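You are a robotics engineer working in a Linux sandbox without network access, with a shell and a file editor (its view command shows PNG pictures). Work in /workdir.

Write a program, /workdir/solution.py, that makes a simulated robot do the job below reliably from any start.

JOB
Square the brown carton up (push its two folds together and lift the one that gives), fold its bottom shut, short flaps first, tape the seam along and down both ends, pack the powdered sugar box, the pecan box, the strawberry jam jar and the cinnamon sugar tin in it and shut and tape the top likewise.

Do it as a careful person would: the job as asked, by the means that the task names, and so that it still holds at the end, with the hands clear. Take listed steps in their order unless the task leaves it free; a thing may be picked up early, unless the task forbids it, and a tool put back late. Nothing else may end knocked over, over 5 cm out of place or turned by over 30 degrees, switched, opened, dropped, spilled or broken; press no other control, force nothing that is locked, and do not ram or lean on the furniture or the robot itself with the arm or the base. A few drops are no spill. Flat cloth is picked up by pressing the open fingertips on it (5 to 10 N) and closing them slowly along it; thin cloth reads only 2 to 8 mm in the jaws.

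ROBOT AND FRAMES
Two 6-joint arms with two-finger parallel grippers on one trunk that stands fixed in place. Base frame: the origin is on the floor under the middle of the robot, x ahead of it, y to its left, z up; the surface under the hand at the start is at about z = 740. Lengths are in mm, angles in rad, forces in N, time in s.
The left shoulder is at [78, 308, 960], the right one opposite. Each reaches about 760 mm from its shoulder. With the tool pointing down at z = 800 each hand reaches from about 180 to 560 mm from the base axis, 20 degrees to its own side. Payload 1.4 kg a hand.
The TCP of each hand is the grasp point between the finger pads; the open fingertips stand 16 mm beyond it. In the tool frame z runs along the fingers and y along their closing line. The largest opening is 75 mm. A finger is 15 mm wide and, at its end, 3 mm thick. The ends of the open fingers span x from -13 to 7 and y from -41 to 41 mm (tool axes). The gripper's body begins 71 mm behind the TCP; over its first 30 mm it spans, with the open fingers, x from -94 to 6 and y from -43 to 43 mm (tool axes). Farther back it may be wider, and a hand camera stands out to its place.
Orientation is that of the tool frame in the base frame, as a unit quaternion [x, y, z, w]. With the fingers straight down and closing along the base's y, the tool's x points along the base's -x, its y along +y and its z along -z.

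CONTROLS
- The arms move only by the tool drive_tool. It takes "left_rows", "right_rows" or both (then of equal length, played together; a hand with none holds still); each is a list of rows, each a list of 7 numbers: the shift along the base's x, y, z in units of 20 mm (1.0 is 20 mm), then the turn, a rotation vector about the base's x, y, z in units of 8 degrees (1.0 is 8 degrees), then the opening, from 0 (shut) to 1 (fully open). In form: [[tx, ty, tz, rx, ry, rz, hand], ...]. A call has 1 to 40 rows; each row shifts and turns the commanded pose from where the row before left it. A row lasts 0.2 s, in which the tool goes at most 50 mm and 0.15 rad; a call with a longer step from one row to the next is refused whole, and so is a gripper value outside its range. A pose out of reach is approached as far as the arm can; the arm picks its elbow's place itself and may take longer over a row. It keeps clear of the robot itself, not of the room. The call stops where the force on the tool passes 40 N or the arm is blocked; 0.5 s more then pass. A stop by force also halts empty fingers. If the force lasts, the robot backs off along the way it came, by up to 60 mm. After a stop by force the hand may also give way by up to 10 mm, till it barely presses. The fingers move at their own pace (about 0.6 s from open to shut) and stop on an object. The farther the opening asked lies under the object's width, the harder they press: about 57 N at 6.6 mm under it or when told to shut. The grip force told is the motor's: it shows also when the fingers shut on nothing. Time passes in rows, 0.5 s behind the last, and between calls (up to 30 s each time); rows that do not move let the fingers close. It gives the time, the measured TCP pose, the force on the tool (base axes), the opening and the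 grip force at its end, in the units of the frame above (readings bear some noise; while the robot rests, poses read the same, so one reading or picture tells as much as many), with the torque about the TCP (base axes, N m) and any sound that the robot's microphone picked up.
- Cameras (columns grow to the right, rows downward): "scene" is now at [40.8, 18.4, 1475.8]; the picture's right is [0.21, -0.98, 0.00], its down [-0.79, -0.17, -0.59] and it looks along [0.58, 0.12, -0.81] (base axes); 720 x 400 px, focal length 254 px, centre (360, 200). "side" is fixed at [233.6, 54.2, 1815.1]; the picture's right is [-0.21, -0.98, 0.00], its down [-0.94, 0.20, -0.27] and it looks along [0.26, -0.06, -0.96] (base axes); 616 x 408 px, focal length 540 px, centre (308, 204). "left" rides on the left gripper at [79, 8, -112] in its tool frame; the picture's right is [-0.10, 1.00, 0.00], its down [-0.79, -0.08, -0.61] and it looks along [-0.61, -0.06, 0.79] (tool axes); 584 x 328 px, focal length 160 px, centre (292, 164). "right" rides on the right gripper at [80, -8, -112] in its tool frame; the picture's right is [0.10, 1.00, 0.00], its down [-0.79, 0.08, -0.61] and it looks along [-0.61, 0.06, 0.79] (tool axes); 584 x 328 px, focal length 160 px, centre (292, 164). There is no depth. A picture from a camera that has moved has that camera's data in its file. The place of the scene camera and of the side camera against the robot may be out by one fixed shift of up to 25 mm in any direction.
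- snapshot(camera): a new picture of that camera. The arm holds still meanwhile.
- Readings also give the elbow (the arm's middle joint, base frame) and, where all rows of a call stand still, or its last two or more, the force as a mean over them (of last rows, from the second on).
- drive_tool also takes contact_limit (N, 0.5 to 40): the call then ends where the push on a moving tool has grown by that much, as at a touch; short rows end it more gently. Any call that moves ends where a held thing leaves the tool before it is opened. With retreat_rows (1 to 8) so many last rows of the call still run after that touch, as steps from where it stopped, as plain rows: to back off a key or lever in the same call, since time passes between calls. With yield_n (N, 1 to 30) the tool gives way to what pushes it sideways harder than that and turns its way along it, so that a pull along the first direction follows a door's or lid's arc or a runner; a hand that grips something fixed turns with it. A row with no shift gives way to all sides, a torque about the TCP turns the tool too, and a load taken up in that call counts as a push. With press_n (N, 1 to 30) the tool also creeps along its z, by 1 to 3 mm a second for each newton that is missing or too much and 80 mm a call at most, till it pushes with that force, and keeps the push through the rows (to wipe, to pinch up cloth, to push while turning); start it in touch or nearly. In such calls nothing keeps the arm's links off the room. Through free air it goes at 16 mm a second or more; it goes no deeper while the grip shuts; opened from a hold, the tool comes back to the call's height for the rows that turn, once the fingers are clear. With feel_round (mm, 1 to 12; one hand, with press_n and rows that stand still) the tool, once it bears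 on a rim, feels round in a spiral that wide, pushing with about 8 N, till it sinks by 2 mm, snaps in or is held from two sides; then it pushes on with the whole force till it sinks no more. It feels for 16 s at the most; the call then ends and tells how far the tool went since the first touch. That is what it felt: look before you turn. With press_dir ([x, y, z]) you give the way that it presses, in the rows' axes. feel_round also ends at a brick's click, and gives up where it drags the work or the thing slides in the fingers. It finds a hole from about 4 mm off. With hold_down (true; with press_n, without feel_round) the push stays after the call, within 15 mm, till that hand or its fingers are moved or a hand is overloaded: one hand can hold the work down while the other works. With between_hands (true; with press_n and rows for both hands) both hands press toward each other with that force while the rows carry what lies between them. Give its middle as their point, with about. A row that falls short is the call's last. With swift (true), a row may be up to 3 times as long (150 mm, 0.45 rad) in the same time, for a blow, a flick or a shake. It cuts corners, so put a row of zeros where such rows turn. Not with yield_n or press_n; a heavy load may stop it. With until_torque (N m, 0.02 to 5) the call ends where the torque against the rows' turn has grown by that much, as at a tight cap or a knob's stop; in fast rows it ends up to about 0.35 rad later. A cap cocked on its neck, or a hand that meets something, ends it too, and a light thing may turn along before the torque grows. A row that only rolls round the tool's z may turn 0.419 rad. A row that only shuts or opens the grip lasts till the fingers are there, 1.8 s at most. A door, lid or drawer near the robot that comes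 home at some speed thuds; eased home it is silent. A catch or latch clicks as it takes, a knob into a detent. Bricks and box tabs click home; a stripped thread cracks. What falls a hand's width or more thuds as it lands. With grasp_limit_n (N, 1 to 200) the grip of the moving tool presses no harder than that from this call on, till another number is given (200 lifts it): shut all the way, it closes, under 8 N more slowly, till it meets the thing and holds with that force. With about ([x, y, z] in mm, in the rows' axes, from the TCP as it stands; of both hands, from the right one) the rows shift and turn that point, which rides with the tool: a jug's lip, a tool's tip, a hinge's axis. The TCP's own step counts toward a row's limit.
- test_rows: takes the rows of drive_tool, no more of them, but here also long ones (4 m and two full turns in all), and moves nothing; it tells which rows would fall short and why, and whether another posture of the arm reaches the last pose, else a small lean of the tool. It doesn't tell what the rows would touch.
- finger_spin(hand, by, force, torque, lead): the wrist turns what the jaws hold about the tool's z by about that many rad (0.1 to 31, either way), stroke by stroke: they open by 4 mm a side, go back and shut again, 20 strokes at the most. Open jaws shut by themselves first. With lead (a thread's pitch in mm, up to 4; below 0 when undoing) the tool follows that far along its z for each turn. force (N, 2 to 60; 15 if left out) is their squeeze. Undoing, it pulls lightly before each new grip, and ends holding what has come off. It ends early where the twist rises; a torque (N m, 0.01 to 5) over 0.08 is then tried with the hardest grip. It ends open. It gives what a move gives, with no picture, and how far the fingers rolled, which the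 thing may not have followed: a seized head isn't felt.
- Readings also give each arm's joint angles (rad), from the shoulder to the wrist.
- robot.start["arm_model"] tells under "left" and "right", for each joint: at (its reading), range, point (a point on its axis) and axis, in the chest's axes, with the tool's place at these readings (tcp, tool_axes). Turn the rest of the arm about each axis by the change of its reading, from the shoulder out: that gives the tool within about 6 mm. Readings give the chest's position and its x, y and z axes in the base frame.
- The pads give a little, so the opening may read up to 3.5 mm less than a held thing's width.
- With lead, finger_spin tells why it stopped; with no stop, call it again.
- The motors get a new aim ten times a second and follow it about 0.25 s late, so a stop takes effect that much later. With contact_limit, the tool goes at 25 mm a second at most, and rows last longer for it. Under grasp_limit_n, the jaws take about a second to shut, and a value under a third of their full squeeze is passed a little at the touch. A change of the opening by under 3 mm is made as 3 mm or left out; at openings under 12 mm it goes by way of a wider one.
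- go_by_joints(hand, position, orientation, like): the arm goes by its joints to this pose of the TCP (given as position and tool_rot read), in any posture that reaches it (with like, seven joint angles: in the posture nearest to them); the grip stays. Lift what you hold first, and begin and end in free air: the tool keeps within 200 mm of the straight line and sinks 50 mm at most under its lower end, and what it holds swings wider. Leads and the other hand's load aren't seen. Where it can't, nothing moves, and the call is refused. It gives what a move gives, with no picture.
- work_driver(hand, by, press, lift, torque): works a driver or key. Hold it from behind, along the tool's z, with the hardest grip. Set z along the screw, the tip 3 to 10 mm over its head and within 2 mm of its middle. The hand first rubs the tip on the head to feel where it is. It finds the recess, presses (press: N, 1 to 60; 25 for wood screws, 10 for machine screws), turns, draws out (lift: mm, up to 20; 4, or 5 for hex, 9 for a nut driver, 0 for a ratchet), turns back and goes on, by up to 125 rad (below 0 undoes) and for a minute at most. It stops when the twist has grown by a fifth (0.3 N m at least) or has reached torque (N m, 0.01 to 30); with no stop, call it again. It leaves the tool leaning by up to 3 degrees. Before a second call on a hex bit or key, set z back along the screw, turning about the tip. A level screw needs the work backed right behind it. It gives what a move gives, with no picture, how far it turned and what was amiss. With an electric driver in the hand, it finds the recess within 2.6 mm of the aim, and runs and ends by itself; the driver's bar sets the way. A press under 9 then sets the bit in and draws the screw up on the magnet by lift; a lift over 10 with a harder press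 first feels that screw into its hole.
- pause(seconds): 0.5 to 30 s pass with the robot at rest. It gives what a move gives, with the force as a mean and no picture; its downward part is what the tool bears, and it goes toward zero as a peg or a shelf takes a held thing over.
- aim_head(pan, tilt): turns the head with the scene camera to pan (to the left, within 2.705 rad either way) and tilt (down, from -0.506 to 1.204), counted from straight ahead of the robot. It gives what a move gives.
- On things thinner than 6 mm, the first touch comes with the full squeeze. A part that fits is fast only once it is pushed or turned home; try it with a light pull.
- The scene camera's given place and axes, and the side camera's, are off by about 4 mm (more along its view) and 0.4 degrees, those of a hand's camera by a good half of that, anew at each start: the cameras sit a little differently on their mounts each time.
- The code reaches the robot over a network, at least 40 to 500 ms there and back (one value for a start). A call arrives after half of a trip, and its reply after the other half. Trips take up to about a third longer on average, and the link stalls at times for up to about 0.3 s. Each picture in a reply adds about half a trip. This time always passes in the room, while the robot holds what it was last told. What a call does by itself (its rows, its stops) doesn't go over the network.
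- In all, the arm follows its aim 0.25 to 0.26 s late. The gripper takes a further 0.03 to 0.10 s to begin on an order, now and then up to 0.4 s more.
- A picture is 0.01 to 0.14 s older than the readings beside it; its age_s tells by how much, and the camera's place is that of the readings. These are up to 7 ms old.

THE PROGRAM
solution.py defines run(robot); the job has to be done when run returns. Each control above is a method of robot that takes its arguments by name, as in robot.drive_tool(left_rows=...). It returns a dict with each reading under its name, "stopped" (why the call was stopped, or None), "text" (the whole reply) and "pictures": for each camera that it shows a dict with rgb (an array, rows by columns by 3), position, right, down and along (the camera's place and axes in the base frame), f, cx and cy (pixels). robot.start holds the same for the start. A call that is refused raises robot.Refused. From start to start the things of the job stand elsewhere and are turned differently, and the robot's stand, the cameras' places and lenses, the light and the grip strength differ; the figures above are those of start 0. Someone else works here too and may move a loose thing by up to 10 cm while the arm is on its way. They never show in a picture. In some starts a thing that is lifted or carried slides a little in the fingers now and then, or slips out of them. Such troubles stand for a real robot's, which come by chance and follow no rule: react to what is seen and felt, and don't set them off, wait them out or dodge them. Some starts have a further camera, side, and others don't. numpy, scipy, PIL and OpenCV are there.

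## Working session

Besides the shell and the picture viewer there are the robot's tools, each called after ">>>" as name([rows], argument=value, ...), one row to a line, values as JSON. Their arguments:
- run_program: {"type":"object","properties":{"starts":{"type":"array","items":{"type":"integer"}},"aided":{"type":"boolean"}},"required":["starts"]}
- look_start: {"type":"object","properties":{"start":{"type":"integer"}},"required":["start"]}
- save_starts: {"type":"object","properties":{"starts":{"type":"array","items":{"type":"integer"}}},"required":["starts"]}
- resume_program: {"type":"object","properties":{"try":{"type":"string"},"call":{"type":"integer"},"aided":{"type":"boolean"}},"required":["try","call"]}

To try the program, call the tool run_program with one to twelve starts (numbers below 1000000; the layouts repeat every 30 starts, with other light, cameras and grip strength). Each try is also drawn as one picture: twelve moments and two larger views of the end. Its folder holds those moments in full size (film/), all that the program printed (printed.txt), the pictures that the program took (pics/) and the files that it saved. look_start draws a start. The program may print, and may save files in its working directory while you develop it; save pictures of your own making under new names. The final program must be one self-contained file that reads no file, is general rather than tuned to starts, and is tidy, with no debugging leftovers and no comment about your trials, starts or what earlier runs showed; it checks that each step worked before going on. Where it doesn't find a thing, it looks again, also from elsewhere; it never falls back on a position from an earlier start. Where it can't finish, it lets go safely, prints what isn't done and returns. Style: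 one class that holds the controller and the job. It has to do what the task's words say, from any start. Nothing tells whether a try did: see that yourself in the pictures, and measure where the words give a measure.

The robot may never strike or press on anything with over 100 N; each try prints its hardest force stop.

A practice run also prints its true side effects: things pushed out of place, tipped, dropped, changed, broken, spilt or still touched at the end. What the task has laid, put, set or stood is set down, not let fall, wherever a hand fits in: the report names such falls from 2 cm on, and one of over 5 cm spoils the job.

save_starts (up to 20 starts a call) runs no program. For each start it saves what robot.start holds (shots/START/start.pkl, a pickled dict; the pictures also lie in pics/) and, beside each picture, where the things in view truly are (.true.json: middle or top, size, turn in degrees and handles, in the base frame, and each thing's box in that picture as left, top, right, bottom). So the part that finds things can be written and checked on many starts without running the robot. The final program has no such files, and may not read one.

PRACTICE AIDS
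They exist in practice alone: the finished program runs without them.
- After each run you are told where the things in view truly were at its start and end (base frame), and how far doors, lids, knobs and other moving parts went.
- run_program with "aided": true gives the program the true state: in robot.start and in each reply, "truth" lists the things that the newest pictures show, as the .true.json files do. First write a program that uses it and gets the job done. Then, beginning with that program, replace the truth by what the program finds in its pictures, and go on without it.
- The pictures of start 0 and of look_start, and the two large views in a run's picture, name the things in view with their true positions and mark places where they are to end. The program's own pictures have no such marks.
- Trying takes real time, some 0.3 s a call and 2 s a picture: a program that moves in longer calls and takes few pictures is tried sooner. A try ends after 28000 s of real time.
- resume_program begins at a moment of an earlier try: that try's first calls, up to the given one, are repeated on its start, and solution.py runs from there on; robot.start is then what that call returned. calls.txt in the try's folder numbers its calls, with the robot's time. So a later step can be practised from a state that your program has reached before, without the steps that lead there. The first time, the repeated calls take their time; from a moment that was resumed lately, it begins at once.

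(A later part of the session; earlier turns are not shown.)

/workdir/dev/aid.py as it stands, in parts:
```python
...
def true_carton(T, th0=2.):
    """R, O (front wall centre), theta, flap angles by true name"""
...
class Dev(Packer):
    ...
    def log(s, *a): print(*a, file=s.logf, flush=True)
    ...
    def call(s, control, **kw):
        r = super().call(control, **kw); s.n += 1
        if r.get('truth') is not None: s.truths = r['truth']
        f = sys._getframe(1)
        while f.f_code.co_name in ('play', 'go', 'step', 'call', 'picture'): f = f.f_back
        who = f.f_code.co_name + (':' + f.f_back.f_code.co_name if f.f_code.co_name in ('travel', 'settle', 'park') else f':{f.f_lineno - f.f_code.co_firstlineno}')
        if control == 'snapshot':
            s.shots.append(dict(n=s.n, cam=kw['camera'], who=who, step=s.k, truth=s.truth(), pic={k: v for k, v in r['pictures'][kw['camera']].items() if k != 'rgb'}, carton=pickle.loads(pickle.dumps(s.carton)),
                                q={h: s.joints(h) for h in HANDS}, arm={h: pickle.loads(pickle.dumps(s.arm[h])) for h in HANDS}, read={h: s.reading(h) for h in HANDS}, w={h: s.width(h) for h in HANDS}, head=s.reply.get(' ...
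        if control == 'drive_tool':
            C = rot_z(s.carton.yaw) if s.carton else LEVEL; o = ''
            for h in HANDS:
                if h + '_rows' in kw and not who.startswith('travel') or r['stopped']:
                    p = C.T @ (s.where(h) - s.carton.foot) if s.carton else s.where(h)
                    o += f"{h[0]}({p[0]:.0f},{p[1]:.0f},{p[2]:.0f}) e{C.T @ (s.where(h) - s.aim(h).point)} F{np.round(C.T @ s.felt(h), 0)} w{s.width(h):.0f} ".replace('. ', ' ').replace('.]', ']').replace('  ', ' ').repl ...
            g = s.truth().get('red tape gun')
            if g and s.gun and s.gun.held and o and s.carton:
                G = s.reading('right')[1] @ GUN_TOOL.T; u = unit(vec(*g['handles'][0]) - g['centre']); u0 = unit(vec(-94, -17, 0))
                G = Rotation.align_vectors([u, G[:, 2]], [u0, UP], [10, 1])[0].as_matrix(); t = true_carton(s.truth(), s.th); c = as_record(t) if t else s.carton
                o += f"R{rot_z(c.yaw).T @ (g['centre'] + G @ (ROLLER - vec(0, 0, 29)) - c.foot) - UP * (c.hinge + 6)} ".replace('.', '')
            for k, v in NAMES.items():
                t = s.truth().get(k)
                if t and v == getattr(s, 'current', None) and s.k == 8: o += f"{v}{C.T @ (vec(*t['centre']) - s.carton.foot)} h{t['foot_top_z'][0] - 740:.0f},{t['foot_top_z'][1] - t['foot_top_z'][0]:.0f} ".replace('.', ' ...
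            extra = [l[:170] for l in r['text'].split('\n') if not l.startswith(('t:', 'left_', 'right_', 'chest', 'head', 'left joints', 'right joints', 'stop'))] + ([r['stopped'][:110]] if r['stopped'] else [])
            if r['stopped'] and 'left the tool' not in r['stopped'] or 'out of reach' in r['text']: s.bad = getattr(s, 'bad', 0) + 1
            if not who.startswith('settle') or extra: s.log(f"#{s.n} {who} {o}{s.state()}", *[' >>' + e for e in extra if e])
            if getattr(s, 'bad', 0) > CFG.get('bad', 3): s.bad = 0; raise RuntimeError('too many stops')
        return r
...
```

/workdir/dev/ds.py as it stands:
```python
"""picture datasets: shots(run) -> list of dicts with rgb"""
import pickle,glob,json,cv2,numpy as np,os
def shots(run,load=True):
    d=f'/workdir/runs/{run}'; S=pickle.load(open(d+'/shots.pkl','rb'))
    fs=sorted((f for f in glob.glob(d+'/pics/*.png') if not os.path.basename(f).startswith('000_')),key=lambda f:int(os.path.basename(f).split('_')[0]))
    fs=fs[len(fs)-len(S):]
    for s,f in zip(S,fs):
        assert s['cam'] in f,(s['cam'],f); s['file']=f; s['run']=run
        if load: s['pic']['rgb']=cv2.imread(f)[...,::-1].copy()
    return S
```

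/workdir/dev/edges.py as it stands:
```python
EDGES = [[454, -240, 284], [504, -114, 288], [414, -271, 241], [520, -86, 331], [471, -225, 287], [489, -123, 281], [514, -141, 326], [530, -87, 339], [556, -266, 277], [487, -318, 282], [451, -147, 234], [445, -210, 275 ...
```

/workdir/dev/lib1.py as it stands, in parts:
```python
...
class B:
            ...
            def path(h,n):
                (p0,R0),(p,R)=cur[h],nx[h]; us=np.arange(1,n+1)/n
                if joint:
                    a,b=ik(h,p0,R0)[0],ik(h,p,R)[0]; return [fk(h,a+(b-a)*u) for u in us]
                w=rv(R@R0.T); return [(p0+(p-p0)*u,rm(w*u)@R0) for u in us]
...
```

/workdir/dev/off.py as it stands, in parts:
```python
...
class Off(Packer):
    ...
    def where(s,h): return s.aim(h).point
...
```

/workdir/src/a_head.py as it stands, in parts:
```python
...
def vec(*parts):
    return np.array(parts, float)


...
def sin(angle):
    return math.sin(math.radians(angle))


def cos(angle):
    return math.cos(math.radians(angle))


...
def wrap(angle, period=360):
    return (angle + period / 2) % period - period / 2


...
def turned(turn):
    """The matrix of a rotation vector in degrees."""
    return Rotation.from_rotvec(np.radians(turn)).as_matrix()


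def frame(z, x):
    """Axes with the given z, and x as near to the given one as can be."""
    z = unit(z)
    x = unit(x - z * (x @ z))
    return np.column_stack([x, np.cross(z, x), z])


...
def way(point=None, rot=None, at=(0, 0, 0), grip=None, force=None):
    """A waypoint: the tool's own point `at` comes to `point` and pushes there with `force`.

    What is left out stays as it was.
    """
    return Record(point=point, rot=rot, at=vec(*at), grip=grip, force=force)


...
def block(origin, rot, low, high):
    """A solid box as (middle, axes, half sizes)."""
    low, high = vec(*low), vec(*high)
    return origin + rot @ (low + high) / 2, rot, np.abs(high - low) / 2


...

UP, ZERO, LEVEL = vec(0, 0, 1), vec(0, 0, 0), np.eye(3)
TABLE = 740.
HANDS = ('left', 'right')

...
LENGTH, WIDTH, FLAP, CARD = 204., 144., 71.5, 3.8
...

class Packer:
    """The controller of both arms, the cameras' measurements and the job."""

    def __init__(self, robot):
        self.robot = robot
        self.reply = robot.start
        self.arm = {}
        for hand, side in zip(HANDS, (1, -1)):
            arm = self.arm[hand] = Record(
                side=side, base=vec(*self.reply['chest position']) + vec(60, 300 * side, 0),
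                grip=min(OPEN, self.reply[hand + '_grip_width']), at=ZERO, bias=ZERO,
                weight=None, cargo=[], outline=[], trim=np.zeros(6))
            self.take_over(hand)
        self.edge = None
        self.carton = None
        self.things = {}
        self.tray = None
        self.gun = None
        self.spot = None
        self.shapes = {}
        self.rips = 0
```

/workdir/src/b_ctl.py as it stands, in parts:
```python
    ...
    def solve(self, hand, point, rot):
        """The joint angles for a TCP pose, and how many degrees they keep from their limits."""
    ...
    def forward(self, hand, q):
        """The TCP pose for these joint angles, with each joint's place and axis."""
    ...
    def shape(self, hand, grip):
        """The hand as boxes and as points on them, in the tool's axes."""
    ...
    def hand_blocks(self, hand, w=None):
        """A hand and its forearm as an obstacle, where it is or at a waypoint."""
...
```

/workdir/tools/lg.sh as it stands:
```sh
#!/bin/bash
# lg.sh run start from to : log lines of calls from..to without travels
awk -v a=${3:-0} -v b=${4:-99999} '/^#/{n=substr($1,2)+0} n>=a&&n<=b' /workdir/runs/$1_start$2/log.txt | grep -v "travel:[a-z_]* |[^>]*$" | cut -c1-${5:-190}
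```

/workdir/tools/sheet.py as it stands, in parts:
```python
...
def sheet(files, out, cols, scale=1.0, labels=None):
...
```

```bash
cd /workdir
F='s/[blrf]B=\(9[01]\|8[89]\) *//g; s/ yaw//; s/| c /|/;s/heard: //; s/  */ /g'; for s in 1 24; do tools/lg.sh 090 $s 49 60 220 | sed "$F"| cut -c1-170; done; echo; tools/lg.sh 090 16 102 130 220 | sed "$F"| cut -c1-200; echo;  tools/lg.sh 090 9 114 152 220 | sed "$F"| cut -c1-200
```

```text
== 3 stand the carton up (call 50)
 choose_pinch 10 (30, -35, 5)
#51 travel:stand_up |488,-155,74 -120 th 84 >>left hand out of reach, approached as far as the arm can: row 2 (row 2: the arm can't take that pose from this posture; shor
#54 stand_up:9 l(-63,-129,183) e[5 -32 23] F[4 15 12] w60 |489,-155,74 -120 th 84 >>left hand out of reach, approached as far as the arm can: row 39 (row 39: joint 6 at i
#55 stand_up:10 l(-63,-129,190) e[0 0 7] F[0 0 0] w0 |489,-155,74 -120 th 84 
#56 stand_up:17 l(-30,-170,181) e[-62 -106 -101] F[60 -51 -165] w0 |489,-155,74 -120 th 84 >>left hand out of reach, approached as far as the arm can: row 11 (row 11: joi
#57 stand_up:18 l(14,-20,243) e[3 -1 4] F[-1 -1 0] w0 |488,-157,73 -121 th 83 
#58 stand_up:18 l(16,-5,246) e[1 -1 1] F[-1 -1 0] w0 |488,-157,73 -121 th 83 
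FAILED the carton does not stand
#49 let_go:4 r(77,-13,187) e[0 -1 0] F[0 0 0] w15 |396,-275,74 -92 th 85 
== 3 stand the carton up (call 51)
 choose_pinch 11 (22, -35, 5)
#52 travel:stand_up l(-94,-141,189) e[7 4 31] F[-6 -4 1] w60 r(173,-59,232) e[0 1 2] F[0 0 -1] w15 |396,-275,74 -92 th 85 >>left hand out of reach, approached as far as t
#55 stand_up:9 l(-54,-127,181) e[-31 -14 35] F[36 20 -3] w60 |396,-277,73 -92 th 83 >>left hand out of reach, approached as far as the arm can: row 7 (row 7: the arm woul
#56 stand_up:10 l(-54,-127,181) e[0 0 -1] F[0 0 0] w0 |396,-277,73 -92 th 83 
#57 stand_up:17 l(-68,78,252) e[2 3 -13] F[3 2 -4] w0 |397,-277,73 -92 th 83 
#58 stand_up:18 l(-66,79,235) e[4 4 -10] F[4 3 -4] w0 |397,-277,73 -92 th 83 
FAILED the carton does not stand

#102 fold_short:16 r(68,-31,276) e[2 -1 2] F[-1 0 2] w54 |435,-240,126 -44 th 87 lB=83 rB=99
== 5 fold the long bottom flaps (call 103)
#109 roll_long:7 l(-89,72,230) e[-1 -1 -3] F[4 0 -1] w40 |435,-240,126 -44 th 87 lB=83 rB=99
#110 roll_long:8 l(-89,72,230) e[-1 -1 -3] F[2 0 0] w3 |439,-240,130 -43 th 87 up [0, -100, -6] bB=-3 lB=82 
#111 roll_long:9 l(-89,28,213) e[-1 4 17] F[3 0 -7] w3 |432,-248,126 -46 th 87 bB=70 lB=87 bT=2
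#114 fold_longs:7 r(77,16,201) e[0 -4 2] F[0 1 -8] w0 |432,-248,126 -46 th 87 bB=73 bT=2
#115 leave_long:1 l(-90,37,222) e[-2 12 21] F[6 -1 -3] w15 |432,-249,126 -46 th 87 bB=73 lB=94 bT=2
#116 leave_long:2 l(-137,25,220) e[6 0 19] F[-2 0 -2] w16 |414,-230,126 -43 th 87 bB=75 
#117 fold_longs:9 r(61,17,191) e[-16 -3 6] F[2 1 -14] w0 |414,-230,126 -43 th 87 bB=80 lB=94 
#124 roll_long:7 l(-105,-8,235) e[-9 38 9] F[-18 22 -6] w40 |403,-282,153 -8 th 87 up [-37, -93, 2] fT=2 >>left hand out of reach, approached as far as the arm can: row 9 (row 9: the arm would m
#125 roll_long:8 l(-105,-6,232) e[0 2 -2] F[0 -1 0] w0 |403,-282,153 -8 th 87 up [-38, -93, 2] fT=2 >>left hand out of reach, approached as far as the arm can: row 1 (row 1: the arm would meet t
#126 roll_long:9 l(-104,-7,232) e[-16 17 36] F[17 -23 3] w0 |404,-282,154 -8 th 87 up [-38, -93, 2] fT=2 >>left hand out of reach, approached as far as the arm can: row 1 (row 1: the arm would 
#127 fold_longs:12 r(126,26,181) e[49 0 -42] F[-18 -5 12] w0 |404,-283,154 -8 th 87 up [-38, -93, 2] fT=2 >>right hand out of reach, approached as far as the arm can: row 1 (row 1: the arm would
FAILED too many stops

#114 fold_short:16 r(63,-27,275) e[-4 3 1] F[2 1 -1] w54 |432,-280,126 -62 th 87 lB=81 rB=100
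== 5 fold the long bottom flaps (call 115)
#122 roll_long:7 l(-86,68,234) e[2 -5 1] F[-10 0 4] w40 |432,-280,126 -62 th 87 lB=81 rB=100
#123 roll_long:8 l(-86,68,234) e[2 -5 1] F[-10 -1 5] w2 |442,-279,130 -59 th 87 up [0, -100, -5] lB=81 
#124 roll_long:9 l(-84,22,211) e[4 -2 14] F[7 2 -5] w2 |433,-284,126 -62 th 88 bB=71 
#127 fold_longs:7 r(73,21,203) e[-4 1 4] F[1 0 -5] w0 |433,-284,126 -62 th 88 bB=73 
#128 leave_long:1 l(-88,24,220) e[1 0 19] F[15 4 -2] w15 |433,-284,126 -62 th 88 bB=74 
#129 leave_long:2 l(-138,16,200) e[5 -8 -1] F[7 3 -2] w16 |430,-279,126 -60 th 88 bB=81 
#130 fold_longs:9 r(70,19,184) e[-7 -1 0] F[1 0 -11] w0 |430,-279,126 -60 th 88 
#137 roll_long:7 l(-86,-83,239) e[2 -10 6] F[1 1 0] w40 |434,-296,126 -49 th 90 bT=10
#138 roll_long:8 l(-85,-79,234) e[3 -5 2] F[6 1 -1] w0 |434,-297,126 -49 th 91 bT=10
#139 roll_long:9 l(-90,-47,201) e[-2 -23 4] F[0 3 -4] w0 |434,-296,126 -50 th 91 lB=93 rB=92 bT=10
#140 fold_longs:12 r(74,25,210) e[-3 -1 -14] F[1 -1 0] w42 |434,-298,126 -50 th 91 
#141 fold_longs:13 r(74,16,187) e[-3 -5 -12] F[1 -1 -5] w42 |434,-298,126 -50 th 91 rB=97
#142 leave_long:1 l(-84,-39,218) e[4 -15 17] F[-6 3 -1] w16 |436,-299,126 -50 th 91 rB=97
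#143 leave_long:2 l(-140,-34,202) e[3 -9 1] F[-7 3 2] w16 |435,-299,126 -50 th 91 rB=97
#144 fold_longs:15 r(76,15,183) e[-1 -6 -1] F[0 1 -18] w42 |435,-299,126 -50 th 91 lB=93 rB=99
#145 fold_longs:17 l(-57,-8,209) e[3 -8 2] F[7 1 -6] w30 |435,-299,126 -50 th 91 lB=95 rB=99
#148 fold_longs:19 l(-56,-7,197) e[4 -7 13] F[13 -1 -12] w30 |435,-299,126 -50 th 91 lB=96 rB=99
#149 fold_longs:20 l(-53,-10,192) e[7 -10 7] F[12 0 -22] w30 r(63,19,187) e[-14 -2 3] F[2 0 -1] w42 |437,-297,126 -50 th 91 lB=97 rB=103
#150 fold_longs:21 r(123,4,239) e[-2 4 -1] F[0 -1 0] w42 |435,-298,126 -50 th 91 bT=6
== 6 tape the bottom (call 151)
 gun [ 512. -659. 740.] 16.0
```

```bash
cd /workdir; for s in 1 24 16 9 3 26; do echo "-- $s"; grep -h ">>" runs/090_start$s/log.txt | grep -v ">>heard\|>>stopped at row [0-9]*: the held\|left the tool" | sed 's/ [lr](.*|[^>]*>>/ >>/; s/|[^>]*>>/>>/; s/hand out of reach, approached as far as the arm can: row [0-9]* //' | cut -c1-190 | head -5; done; F='s/ yaw//; s/| c /|/;s/heard: //; s/  */ /g'; tools/lg.sh 090 16 53 102 220 | sed "$F"| cut -c1-130
```

```text
-- 1
#51 travel:stand_up >>left (row 2: the arm can't take that pose from this posture; short by 10.0 mm and 0.0 rad)
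#54 stand_up:9 >>left (row 39: joint 6 at its end (1 is at the shoulder); short by 4.0 mm and 0.105 rad)
#56 stand_up:17 >>left (row 11: joint 6 at its end (1 is at the shoulder); short by 3.0 mm and 0.105 rad)
-- 24
#52 travel:stand_up >>left (row 33: the arm would meet the robot's body; short by 3.0 mm and 0.0 rad)  >>stopped in row 33 (left hand): the arm was blocked (arm near the robot's body); the c
#55 stand_up:9 >>left (row 7: the arm would meet the robot's body; short by 8.0 mm and 0.0 rad)
-- 16
#124 roll_long:7 >>left (row 9: the arm would meet the other arm; short by 9.0 mm and 0.052 rad)
#125 roll_long:8 >>left (row 1: the arm would meet the other arm; short by 4.0 mm and 0.0 rad)
#126 roll_long:9 >>left (row 1: the arm would meet the other arm; short by 14.0 mm and 0.052 rad)
#127 fold_longs:12 >>right (row 1: the arm would meet the other arm; short by 9.0 mm and 0.035 rad)
-- 9
#54 carry:2 >>stopped in row 11 (left hand): the arm was blocked (hand on something outside); the commanded pose is now the 
#180 settle:roll_end >>right (row 1: the arm can't take that pose from this posture; short by 20.0 mm and 0.07 rad)
#195 roll:3 >>right (row 3: the arm can't take that pose from this posture; short by 9.0 mm and 0.052 rad)
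#212 roll:3 >>right (row 1: joint 4 at its end (1 is at the shoulder); short by 9.0 mm and 0.017 rad)
-- 3
#144 fold_longs:20 >>stopped in row 8 (left hand): the arm was blocked (hand on something outside); the commanded pose is now the m
#405 pack_thing:10 >>stopped in row 4 (right hand): the force on the tool passed its limit at 42 N (the readings are from after the
#406 pack_thing:11 >>stopped in row 25 (right hand): the force on the tool passed its limit at 42 N (the readings are from after th
#409 pack_thing:14 >>stopped in row 6 (right hand): the force on the tool passed its limit at 44 N (the readings are from after the
-- 26
#39 slide_flat:18 >>stopped in row 27 (left hand): the force on the tool passed its limit at 40 N (the readings are from after the
#56 push_folds:5 >>stopped in row 4 (left hand): the force on the tool passed its limit at 40 N (the readings are from after the 
#426 settle:pick >>stopped in row 3 (right hand): the arm was blocked (hand on something outside); the commanded pose is now the 
#439 pack_thing:10 >>stopped in row 9 (right hand): the arm was blocked (hand on something outside); the commanded pose is now the 
#57 stand_up:9 l(-23,-112,148) e[-1 1 2] F[1 1 -1] w60 |471,-159,72 -104 th 78 
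#58 stand_up:10 l(-13,-104,186) e[9 9 40] F[-3 -2 -4] w3 |474,-164,79 -112 th 71 up [-11, -2, 99] bB=-7
#59 stand_up:17 l(11,11,256) e[-2 -2 -10] F[0 -1 2] w3 |438,-227,138 -57 th 72 up [5, -100, -6] bB=-2
#60 stand_up:18 l(11,13,252) e[-2 1 6] F[2 2 -1] w3 |441,-228,135 -56 th 72 up [5, -100, -7] bB=-2
#62 stand_up:29 l(-39,73,250) e[-3 2 5] F[6 0 -2] w3 |432,-220,135 -62 th 72 up [4, -100, -8] bB=-2
 pull_square 21 None
#65 pull_square:9 r(73,-38,274) e[2 0 0] F[-1 0 1] w0 |436,-233,136 -62 th 80 up [6, -100, -8] bB=-3 bT=2
#66 pull_square:9 r(72,-39,279) e[2 -1 -1] F[-1 0 2] w0 |436,-233,136 -62 th 80 up [6, -100, -8] bB=-3 bT=2
 pull_square 20 None
#70 pull_square:9 r(73,-39,279) e[3 -1 -1] F[-1 0 1] w0 |437,-238,136 -62 th 84 up [6, -100, -7] bB=-3 lB=-2 bT=2
#71 pull_square:9 r(72,-40,279) e[2 -2 -1] F[-1 0 1] w0 |437,-238,136 -62 th 84 up [6, -100, -7] bB=-3 lB=-2 bT=2
#74 stand_up:35 l(-50,76,250) e[0 1 5] F[5 1 -3] w50 |439,-237,126 -55 th 83 
#75 stand_up:36 l(-100,72,307) e[0 -2 2] F[-1 0 1] w50 |439,-233,126 -53 th 83 
== 4 fold the short bottom flaps (call 77)
#82 fold_short:7 r(-123,-32,243) e[-3 -2 6] F[0 1 -3] w75 |439,-233,126 -53 th 83 
#83 fold_short:9 r(-88,-36,235) e[0 -6 3] F[0 2 -8] w75 |438,-232,126 -53 th 83 lB=24 bT=2
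#84 fold_short:9 r(-50,-36,199) e[7 -6 -10] F[1 1 -5] w75 |442,-233,126 -53 th 87 lB=71 bT=2
#85 fold_short:9 r(-50,-33,175) e[-4 -3 -2] F[1 0 -4] w75 |441,-233,126 -54 th 87 lB=97 bT=2
#86 fold_short:14 r(-73,-32,132) e[6 -2 4] F[-1 1 -2] w26 |447,-235,126 -52 th 88 lB=155
#87 fold_short:15 r(-49,-32,156) e[1 -2 0] F[0 0 1] w54 |445,-231,129 -53 th 87 up [-3, -100, 0] lB=120
#88 fold_short:16 r(-63,-28,273) e[3 2 -1] F[0 0 0] w54 |446,-232,126 -53 th 87 lB=95
#96 fold_short:7 r(119,-29,239) e[-1 1 2] F[1 0 -1] w75 |446,-233,126 -53 th 87 lB=95
#97 fold_short:9 r(93,-31,235) e[5 -1 3] F[-3 0 -3] w75 |440,-228,126 -53 th 87 lB=84 rB=13
#98 fold_short:9 r(49,-30,201) e[-8 0 -8] F[-2 0 -4] w75 |439,-228,126 -54 th 88 lB=83 rB=63 fT=2
#99 fold_short:9 r(46,-31,174) e[0 -1 -3] F[0 0 -4] w75 |439,-228,126 -54 th 88 lB=83 rB=97 fT=2
#100 fold_short:14 r(76,-34,130) e[-3 -4 3] F[0 1 -4] w26 |437,-237,128 -47 th 88 lB=83 rB=155
#101 fold_short:15 r(52,-33,156) e[1 -3 -1] F[0 1 0] w54 |438,-243,127 -44 th 87 lB=83 rB=117
#102 fold_short:16 r(68,-31,276) e[2 -1 2] F[-1 0 2] w54 |435,-240,126 -44 th 87 lB=83 rB=99
== 5 fold the long bottom flaps (call 103)
```

```bash
cd /workdir
python3 - <<'E'
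import sys; sys.path.insert(0,'dev'); import ds, numpy as np
S=ds.shots('090_start21',False); T={}
for s in S[:12]: T.update({k:v for k,v in s['truth'].items() if k not in T})
for k,t in T.items():
    if 'bottom' not in k: print(k,t.get('size'),[x for x in t if x not in ('name','centre','size')] if k in('carton','left wall','red tape gun','left top flap') else '')
print(S[0]['pic'].keys(), T['red tape gun'])
for r in (1,3,9,16,21,24,26):
    S=ds.shots(f'090_start{r}',False); print(r,len(S),[ (s['cam'],round(s['pic']['f']),s['pic']['cx'],s['pic']['cy']) for s in S[:2]], np.round(S[0]['pic']['position']))
E
python3 - <<'E'
import sys,cv2; sys.path.insert(0,'/workdir/dev'); sys.path.insert(0,'/workdir/tools'); import ds; from sheet import sheet
S=ds.shots('090_start21',False); ims=[];lab=[]
for step,cam,k in ((2,'left',0),(2,'right',0),(3,'left',0),(4,'right',0),(5,'left',0),(5,'left',1),(7,'right',0),(8,'left',1),(8,'right',2)):
    s=[s for s in S if s['step']==step and s['cam']==cam][k]; ims.append(cv2.imread(s['file'])); lab.append(f"{s['n']}")
sheet(ims,'/workdir/view/a.png',3,.9,lab)
E
```

```text
carton [200.0, 111.0, 4.0] ['yaw', 'tilt', 'foot_top_z']
powdered sugar box [50.0, 80.0, 36.0] 
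inside [188.0, 128.0] 
pecan box [48.0, 76.0, 32.0] 
strawberry jam jar [50.0, 50.0, 44.0] 
cinnamon sugar tin [55.0, 55.0, 40.0] 
yellow napkin None 
red tape gun [307.0, 125.0, 58.0] ['yaw', 'tilt', 'foot_top_z', 'handles']
back wall None 
toppings tray [200.0, 200.0, 12.0] 
left wall None ['moves', 'axis', 'pivot', 'now', 'shut_open']
back top flap None 
front top flap None 
left top flap None ['handles', 'moves', 'axis', 'pivot', 'now', 'shut_open']
right wall None 
dict_keys(['position', 'right', 'down', 'along', 'f', 'cx', 'cy', 'age_s']) {'name': 'red tape gun', 'centre': [426.0, -593.0, 769.0], 'size': [307.0, 125.0, 58.0], 'yaw': 0.0, 'tilt': 0, 'foot_top_z': [740.0, 798.0], 'handles': [[333.0, -610.0, 769.0]]}
1 12 [('scene', 273, 360.0, 200.0), ('right', 160, 292.0, 164.0)] [  39.  -22. 1475.]
3 106 [('scene', 294, 360.0, 200.0), ('right', 160, 292.0, 164.0)] [  39.  -22. 1475.]
9 57 [('scene', 250, 360.0, 200.0), ('right', 160, 292.0, 164.0)] [  39.  -22. 1475.]
16 27 [('scene', 238, 360.0, 200.0), ('right', 160, 292.0, 164.0)] [  39.  -22. 1475.]
21 101 [('scene', 264, 360.0, 200.0), ('right', 160, 292.0, 164.0)] [  39.  -22. 1475.]
24 12 [('scene', 332, 360.0, 200.0), ('right', 160, 292.0, 164.0)] [  39.  -22. 1475.]
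26 109 [('scene', 244, 360.0, 200.0), ('right', 160, 292.0, 164.0)] [  39.  -22. 1475.]
```

View /workdir/view/a.png

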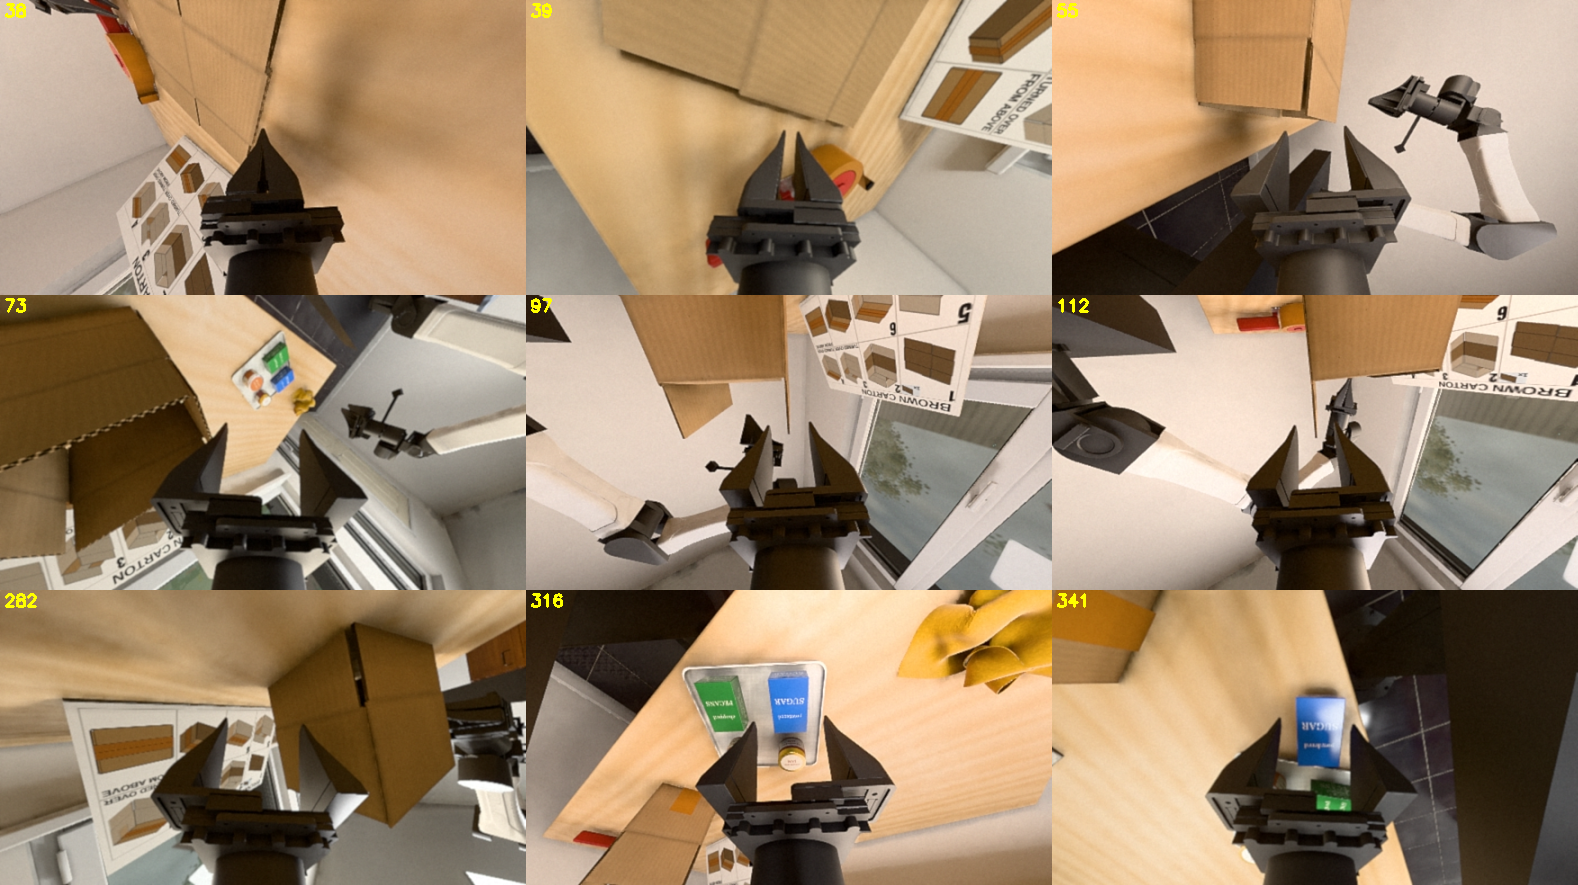

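```bash
cd /workdir; python3 - <<'E'
p='src/a_head.py'; s=open(p).read()
s=s.replace('''

UP, ZERO, LEVEL =''','''

def box_plates(middle, axes, half):
    """The faces of a box. A plate is its middle, two half sides, and a row that is 1 for a disc."""
    sides = axes.T * half[:, None]
    return np.array([(middle + sign * sides[k], sides[k - 1], sides[k - 2], ZERO)
                     for k in range(3) for sign in (1, -1)])


def drum_plates(foot, axes, radius, height):
    """A cylinder about the z of the axes, as two discs and the facets between them."""
    x, y, z = axes.T
    ends = [(foot + z * up, x * radius, y * radius, vec(1, 1, 1)) for up in (0, height)]
    return np.array(ends + [(foot + (x * cos(a) + y * sin(a)) * radius * .99 + z * height / 2,
                             (y * cos(a) - x * sin(a)) * radius * .157, z * height / 2, ZERO)
                            for a in range(0, 360, 18)])


def tube_plates(middle, axes, shear, upper, lower):
    """The carton's outer faces: four walls round the z of the axes, then the flaps at both ends."""
    x, y, z = axes.T
    slant, right, corner = x * cos(shear) + y * sin(shear), x * sin(shear) - y * cos(shear), CARD * sin(shear)
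    walls = dict(left=(-100 * x, -right, slant, 70, 54.5), right=(100 * x, right, slant, 70, 54.5),
                 near=(-70 * slant, -y, x, 100, 56.5), far=(70 * slant, y, x, 100, 56.5))
    plates = [(middle + place + out * CARD, side * (half + corner), z * high, ZERO)
              for place, out, side, half, high in walls.values()]
    for sign, flaps in ((1, upper), (-1, lower)):
        for name, (place, out, side, half, high) in walls.items():
            reach = (sign * z * cos(flaps[name]) - out * sin(flaps[name])) * (high + 14.5) / 2
            plates.append((middle + place + out * CARD + sign * z * high + reach, side * half, reach, ZERO))
    return np.array(plates)


def first_hit(plates, origin, rays):
    """How far along each ray the nearest plate lies, and which one it is."""
    sides = np.stack([plates[:, 1], plates[:, 2], np.cross(plates[:, 1], plates[:, 2])], 2)
    dual = np.linalg.inv(sides)
    start, run = dual @ (origin - plates[:, 0])[:, :, None], dual @ rays.T
    far = -start[:, 2] / (run[:, 2] + 1e-15)
    a, b = (np.abs(start[:, k] + far * run[:, k]) for k in (0, 1))
    inside = np.where(plates[:, 3, :1] > 0, np.hypot(a, b), np.maximum(a, b)) <= 1
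    far = np.where(inside & (far > 12), far, 1e6)
    return far.min(0), far.argmin(0)


UP, ZERO, LEVEL =''')
open(p,'w').write(s)
E
cat > src/c_see.py <<'E'

    # ------------------------------------------------------------------ fitting shapes to pictures

    def picture(self, camera):
        """Takes a picture and finds its edges."""
        shot = self.call('snapshot', camera=camera)['pictures'][camera]
        u, _, vt = np.linalg.svd(np.column_stack([shot['right'], shot['down'], shot['along']]))
        view = Record(name=camera, place=vec(*shot['position']), axes=u @ vt, f=shot['f'],
                      centre=vec(shot['cx'], shot['cy']) - .5, fields={})
        light = cv2.GaussianBlur(np.float32(shot['rgb']), (0, 0), .8)
        hue, view.strength, view.value = cv2.split(cv2.cvtColor(light / 255, cv2.COLOR_RGB2HSV))
        view.hue, view.light = wrap(hue - 120) + 120, np.log(light + 14)
        gx, gy = (cv2.Sobel(view.light * np.float32((1, 1, .6)), -1, *order) / 12 for order in ((1, 0), (0, 1)))
        view.power = (gx ** 2 + gy ** 2).sum(2)
        view.grain = (gx ** 2 - gy ** 2).sum(2) + 2j * (gx * gy).sum(2)
        view.arms = np.vstack([box_plates(middle, axes, half + 3 + 9 * (hand != camera)) for hand in HANDS
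                               for middle, axes, half in self.arm_blocks(hand)])
        return view

    def arm_blocks(self, hand):
        point, rot = self.reading(hand)
        places = self.forward(hand, self.joints(hand))[2]
        upper = block(places[1], frame(places[2] - places[1], vec(.01, 1, .02)), (-45, -45, 0), (45, 45, 300))
        return self.hand_blocks(hand, way(point + self.arm[hand].bias, rot, grip=self.width(hand))) + [upper]

    @staticmethod
    def project(view, points):
        local = (points - view.place) @ view.axes
        return local[..., :2] / np.maximum(local[..., 2:], 5) * view.f + view.centre

    @staticmethod
    def rays(view, pixels):
        return np.column_stack([(pixels - view.centre) / view.f, np.ones(len(pixels))]) @ view.axes.T

    @staticmethod
    def read(image, pixels):
        return map_coordinates(image, [pixels[..., 1], pixels[..., 0]], order=1, mode='nearest')

    @staticmethod
    def tint(view, name):
        """How much each pixel has a named colour, from 0 to 1."""
        low, high, weakest, strongest, darkest = TINTS[name]
        margins = ((view.hue - low) / 6, (high - view.hue) / 6, (view.strength - weakest) / .08,
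                   (strongest - view.strength) / .08, (view.value - darkest) / .05)
        return np.clip(np.min(margins, axis=0) + .5, 0, 1)

    def edge_field(self, view, tint, blur):
        """The sharp edges that border on a colour, with their doubled direction as the phase."""
        if (tint, 0) not in view.fields:
            crest = (view.power / (cv2.dilate(view.power, np.ones((3, 3))) + 1e-9)) ** 3
            beside = cv2.dilate(self.tint(view, tint), np.ones((5, 5))) if tint else 1
            view.fields[tint, 0] = np.complex64(view.grain / (view.power + .03 ** 2) * crest * beside)
        if (tint, blur) not in view.fields:
            sharp = view.fields[tint, 0]
            soft = cv2.GaussianBlur(np.dstack([sharp.real, sharp.imag]), (0, 0), blur) * (.5 + 1.1 * blur)
            soft /= np.maximum(1, np.hypot(soft[..., :1], soft[..., 1:]))
            view.fields[tint, blur] = np.pad(soft.view(np.complex64)[1:-1, 1:-1, 0], 1)
        return view.fields[tint, blur]

    def contours(self, view, plates, spacing, hidden=True):
        """Points on the plates' rims that should show as edges: plate, place on it, pixel and normal."""
        marks = []
        for k, plate in enumerate(plates):
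            for side, sign in product((1, 2), (1, -1)) if not plate[3, 0] else ():
                count = max(1, round(2 * np.linalg.norm(plate[side]) / spacing))
                rows = np.zeros((count, 5))
                rows[:, 0], rows[:, 1], rows[:, 4], rows[:, 4 - side] = k, 1, side, sign
                rows[:, 1 + side] = (2 * np.arange(count) + 1) / count - 1
                marks.append(rows)
        marks = np.vstack(marks)
        index, mix, side = marks[:, 0].astype(int), marks[:, 1:4], marks[:, 4].astype(int)
        points = np.einsum('nk,nkd->nd', mix, plates[index, :3])
        pixels, depth = self.project(view, points), (points - view.place) @ view.axes[:, 2]
        run = plates[index, side] / np.linalg.norm(plates[index, side], axis=1)[:, None]
        tangent = self.project(view, points + run) - pixels
        stretch = np.linalg.norm(tangent, axis=1)
        normal = tangent[:, ::-1] * (1, -1) / (stretch[:, None] + 1e-9)
        keep = ((depth > 25) & (stretch * depth > .25 * view.f)
                & (np.abs(pixels - view.centre) < view.centre - 3).all(1))
        index, mix, pixels, depth, normal = (part[keep] for part in (index, mix, pixels, depth, normal))
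        aside = np.maximum(1.2, 2.5 * view.f / depth)[:, None] * normal
        (far_a, hit_a), (far_b, hit_b) = (first_hit(plates, view.place, self.rays(view, pixels + sign * aside))
                                          for sign in (1, -1))
        facing = np.cross(plates[:, 1], plates[:, 2])
        facing /= np.linalg.norm(facing, axis=1)[:, None]
        jump = np.abs(((plates[hit_a, 0] - plates[hit_b, 0]) * facing[hit_a]).sum(1))
        real = ((np.maximum(far_a, far_b) > 1e5) | (np.abs((facing[hit_a] * facing[hit_b]).sum(1)) < .8)
                | ((jump > 6) & (np.abs(far_a - far_b) > 9 + .01 * depth)))
        own = self.rays(view, pixels)
        real &= first_hit(plates[:, :] * vec(1, .99, .99, 1)[:, None], view.place, own)[0] > depth - 3
        if hidden:
            real &= first_hit(view.arms, view.place, own)[0] > depth
        return Record(index=index[real], mix=mix[real], pixels=pixels[real], normal=normal[real],
                      phase=np.complex64((normal[real] @ (1, -1j)) ** 2))

    def match(self, view, tint, blur, pixels, phase):
        """How well each point lies on an edge that runs its way, from -1 to 1."""
        field = self.edge_field(view, tint, blur)
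        high, wide = field.shape
        columns, rows = (np.clip(pixels[..., k] + .5, 0, size - 1).astype(np.int32) for k, size in ((0, wide), (1, high)))
        return (field.ravel()[rows * wide + columns] * phase).real

    def fit(self, view, build, start, spread, tint, spacing=10, search=True):
        """Moves the parameters of a shape, each within about its spread, till its edges lie on the picture's.

        Tells the parameters, what the picture says about them (an information matrix), how many
        points should show, and the share of these that do.
        """
        spread, random = np.asarray(spread, float), np.random.default_rng(0)
        count = len(spread)

        def linear(change):
            marks = self.contours(view, build(start + change * spread), spacing)
            moved_pixels = [self.project(view, np.einsum(
                'nk,nkd->nd', marks.mix, build(start + (change + step) * spread)[marks.index, :3]))
                for step in np.eye(count) / 20]
            return marks, (np.array(moved_pixels) - marks.pixels) * 20

        def worth(changes, blur):
            pixels = marks.pixels + np.tensordot(changes - change, slopes, 1)
            return self.match(view, tint, blur, pixels, marks.phase).sum(1) * .4 - (changes ** 2).sum(1) / 2

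        change = np.zeros(count)
        marks, slopes = linear(change)
        if len(marks.index) < 8:
            return Record(values=start, knowledge=np.zeros((count, count)), points=0, share=0., misfit=0.)
        if search:
            crowd = random.normal(size=(1500, count)) * 1.2
            for blur in (5, 5, 3, 3, 1.5, 1.5):
                best = crowd[np.argsort(-worth(crowd, blur))[:60]]
                mixes = random.integers(60, size=(3, 700))
                crowd = np.vstack([best, best[mixes[0]] + .45 * (best[mixes[1]] - best[mixes[2]])])
            change = crowd[np.argmax(worth(crowd, 1.5))]
        for reach in (3., 2., 1.5, 1.2):
            marks, slopes = linear(change)
            across, offsets = (slopes * marks.normal).sum(2).T, np.arange(-6, 6.1, .5)
            probes = marks.pixels[:, None] + offsets[:, None] * marks.normal[:, None]
            profile = np.maximum(0, (self.read(self.edge_field(view, tint, 0), probes) * marks.phase[:, None]).real)
            base = change
            for _ in range(3):
                miss = offsets - (across @ (change - base))[:, None]
                pull = profile * np.exp(-(miss / reach) ** 2 / 2)
                support = pull.sum(1)
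                weight = .25 * support / (support + 1)
                knowledge = across.T @ (across * weight[:, None])
                error = (pull * miss).sum(1) / (support + 1e-9)
                change = change + np.linalg.solve(knowledge + np.eye(count), 1.4 * across.T @ (weight * error) - change)
        return Record(values=start + change * spread, knowledge=knowledge / np.outer(spread, spread),
                      points=len(support), share=float(np.minimum(support / 1.6, 1).sum() / max(1, len(support))),
                      misfit=float(change @ change))
E
cat > dev/see0.py <<'E'
"""offline perception test bed"""
exec(open('/workdir/dev/off.py').read())
exec(open('/workdir/dev/aid.py').read().split('class Dev')[0])
import ds; sys.path.insert(0,'/workdir/tools'); from sheet import sheet
np.set_printoptions(precision=1,suppress=True,linewidth=200)
class Replay(Off):
    def use(s,shot):
        s.shot=shot
        for h in HANDS:
            a=shot['arm'][h]; s.arm[h].cargo=a.cargo if isinstance(a.cargo,list) else []; s.arm[h].bias=ZERO; s.arm[h].weight=a.weight
    def call(s,control,**k): return {'pictures':{k['camera']:{**s.shot['pic'],'rgb':cv2.imread(s.shot['file'])[...,::-1]}}}
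    def reading(s,h): return s.shot['read'][h] if hasattr(s,'shot') else super().reading(h)
    def joints(s,h): return s.shot['q'][h] if hasattr(s,'shot') else super().joints(h)
    def width(s,h): return s.shot['w'][h]
def dataset(run):
    S=ds.shots(run,False); fl={}; th=2.
    for s in S:
        t=s['t']=true_carton(s['truth'],th)
        if not t: continue
        th=t['th']; fl.update(t['fl']); R=t['R']; W=dict(left='left',right='right',near='front',far='back')
        s['tube']=(t['c'],np.column_stack([R[:,0],R[:,2],-R[:,1]]),th,*({k:fl.get(f'{w} {e}',0) for k,w in W.items()} for e in ('bottom','top')))
    return S
def shifted(plates,about,v):
    R=turned(v[3:6]); out=plates.copy(); out[:,:3]=plates[:,:3]@R.T; out[:,0]+=about-R@about+v[:3]; return out
def show(P,view,plates,sc=1,box=None,spacing=6,im=None,col=(0,255,0)):
    if im is None: im=cv2.resize(cv2.imread(P.shot['file']),None,fx=sc,fy=sc,interpolation=cv2.INTER_CUBIC)
    m=P.contours(view,plates,spacing)
    for p in m.pixels: cv2.circle(im,tuple(np.int32(((p+.5)*sc-.5)*8)),6,col,-1,cv2.LINE_AA,3)
    if box and len(m.pixels):
        c=np.int32(np.clip(m.pixels.mean(0)*sc,np.array(box)/2,np.array(im.shape[1::-1])-np.array(box)/2)); im=im[c[1]-box[1]//2:c[1]+box[1]//2,c[0]-box[0]//2:c[0]+box[0]//2]
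    return im
E
python3 - <<'E'
p='/workdir/src/a_head.py'; s=open(p).read()
s=s.replace('''

class Packer:''','''
# Colours: the range of hue, the range of saturation, and the least brightness.
TINTS = dict(card=(10, 58, .24, 2, .08))


class Packer:''')
open(p,'w').write(s)
E
cat > dev/t1.py <<'E'
exec(open('/workdir/dev/see0.py').read())
P=Replay(0); ims=[]; lab=[]
S=dataset(sys.argv[1])
for s in [s for s in S if 'tube' in s and s['cam']!='scene' and not s['arm']['right'].cargo and s['step'] in (2,3,4,5,6,7)][:12]:
    P.use(s); t0=time.time(); v=P.picture(s['cam']); pl=tube_plates(*s['tube']); p,R=s['read'][s['cam']]
    f=P.fit(v,lambda x:shifted(pl,p,x),np.zeros(6),(7,7,7,3,3,3),'card')
    print(s['n'],s['cam'],s['who'],f.values,f.points,round(f.share,2),round(time.time()-t0,2)); ims.append(show(P,v,shifted(pl,p,f.values))[:260]); lab.append(str(s['n']))
sheet(ims,'view/a.png',3,.9,lab)
E
python3 dev/t1.py 090_start21
```

```text
38 left look:1 [ 0.4 -0.5  1.4 -1.2  0.3  0.3] 28 0.54 0.08
39 right look:1 [-2.6 -7.7  1.2 -3.   1.4  2.3] 20 0.87 0.06
55 left look:1 [ -3.  -11.7   4.9  -0.9  -2.2  -3. ] 86 0.87 0.07
73 right look:1 [ 5.7  5.6 -1.9  0.5 -3.8  2.6] 102 0.77 0.07
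85 right look:1 [ 1.4  5.   1.1 -2.3  0.8  2.8] 93 0.77 0.07
97 left look:1 [  7.  -13.5   5.   -0.6  -2.6  -1.5] 125 0.94 0.07
112 left look:1 [ 4.7 -4.1  6.3 -1.6 -4.1 -2.6] 106 0.89 0.06
123 left look:1 [  3.2 -13.9   3.6  -1.2  -2.5  -1.4] 67 0.88 0.07
131 right look_at:1 [ 0.1 -0.8 -0.7 -2.5  1.2  4.4] 35 0.83 0.06
204 left look:1 [ -1.4 -12.6   0.9  -2.5  -2.5  -1.3] 52 0.84 0.07
205 right look:1 [ 3.3  6.2 -0.6 -1.5 -2.8  2.8] 48 0.94 0.07
217 left look:1 [ -2.6 -12.5   0.4  -2.7  -2.7  -1.2] 58 0.81 0.07
```

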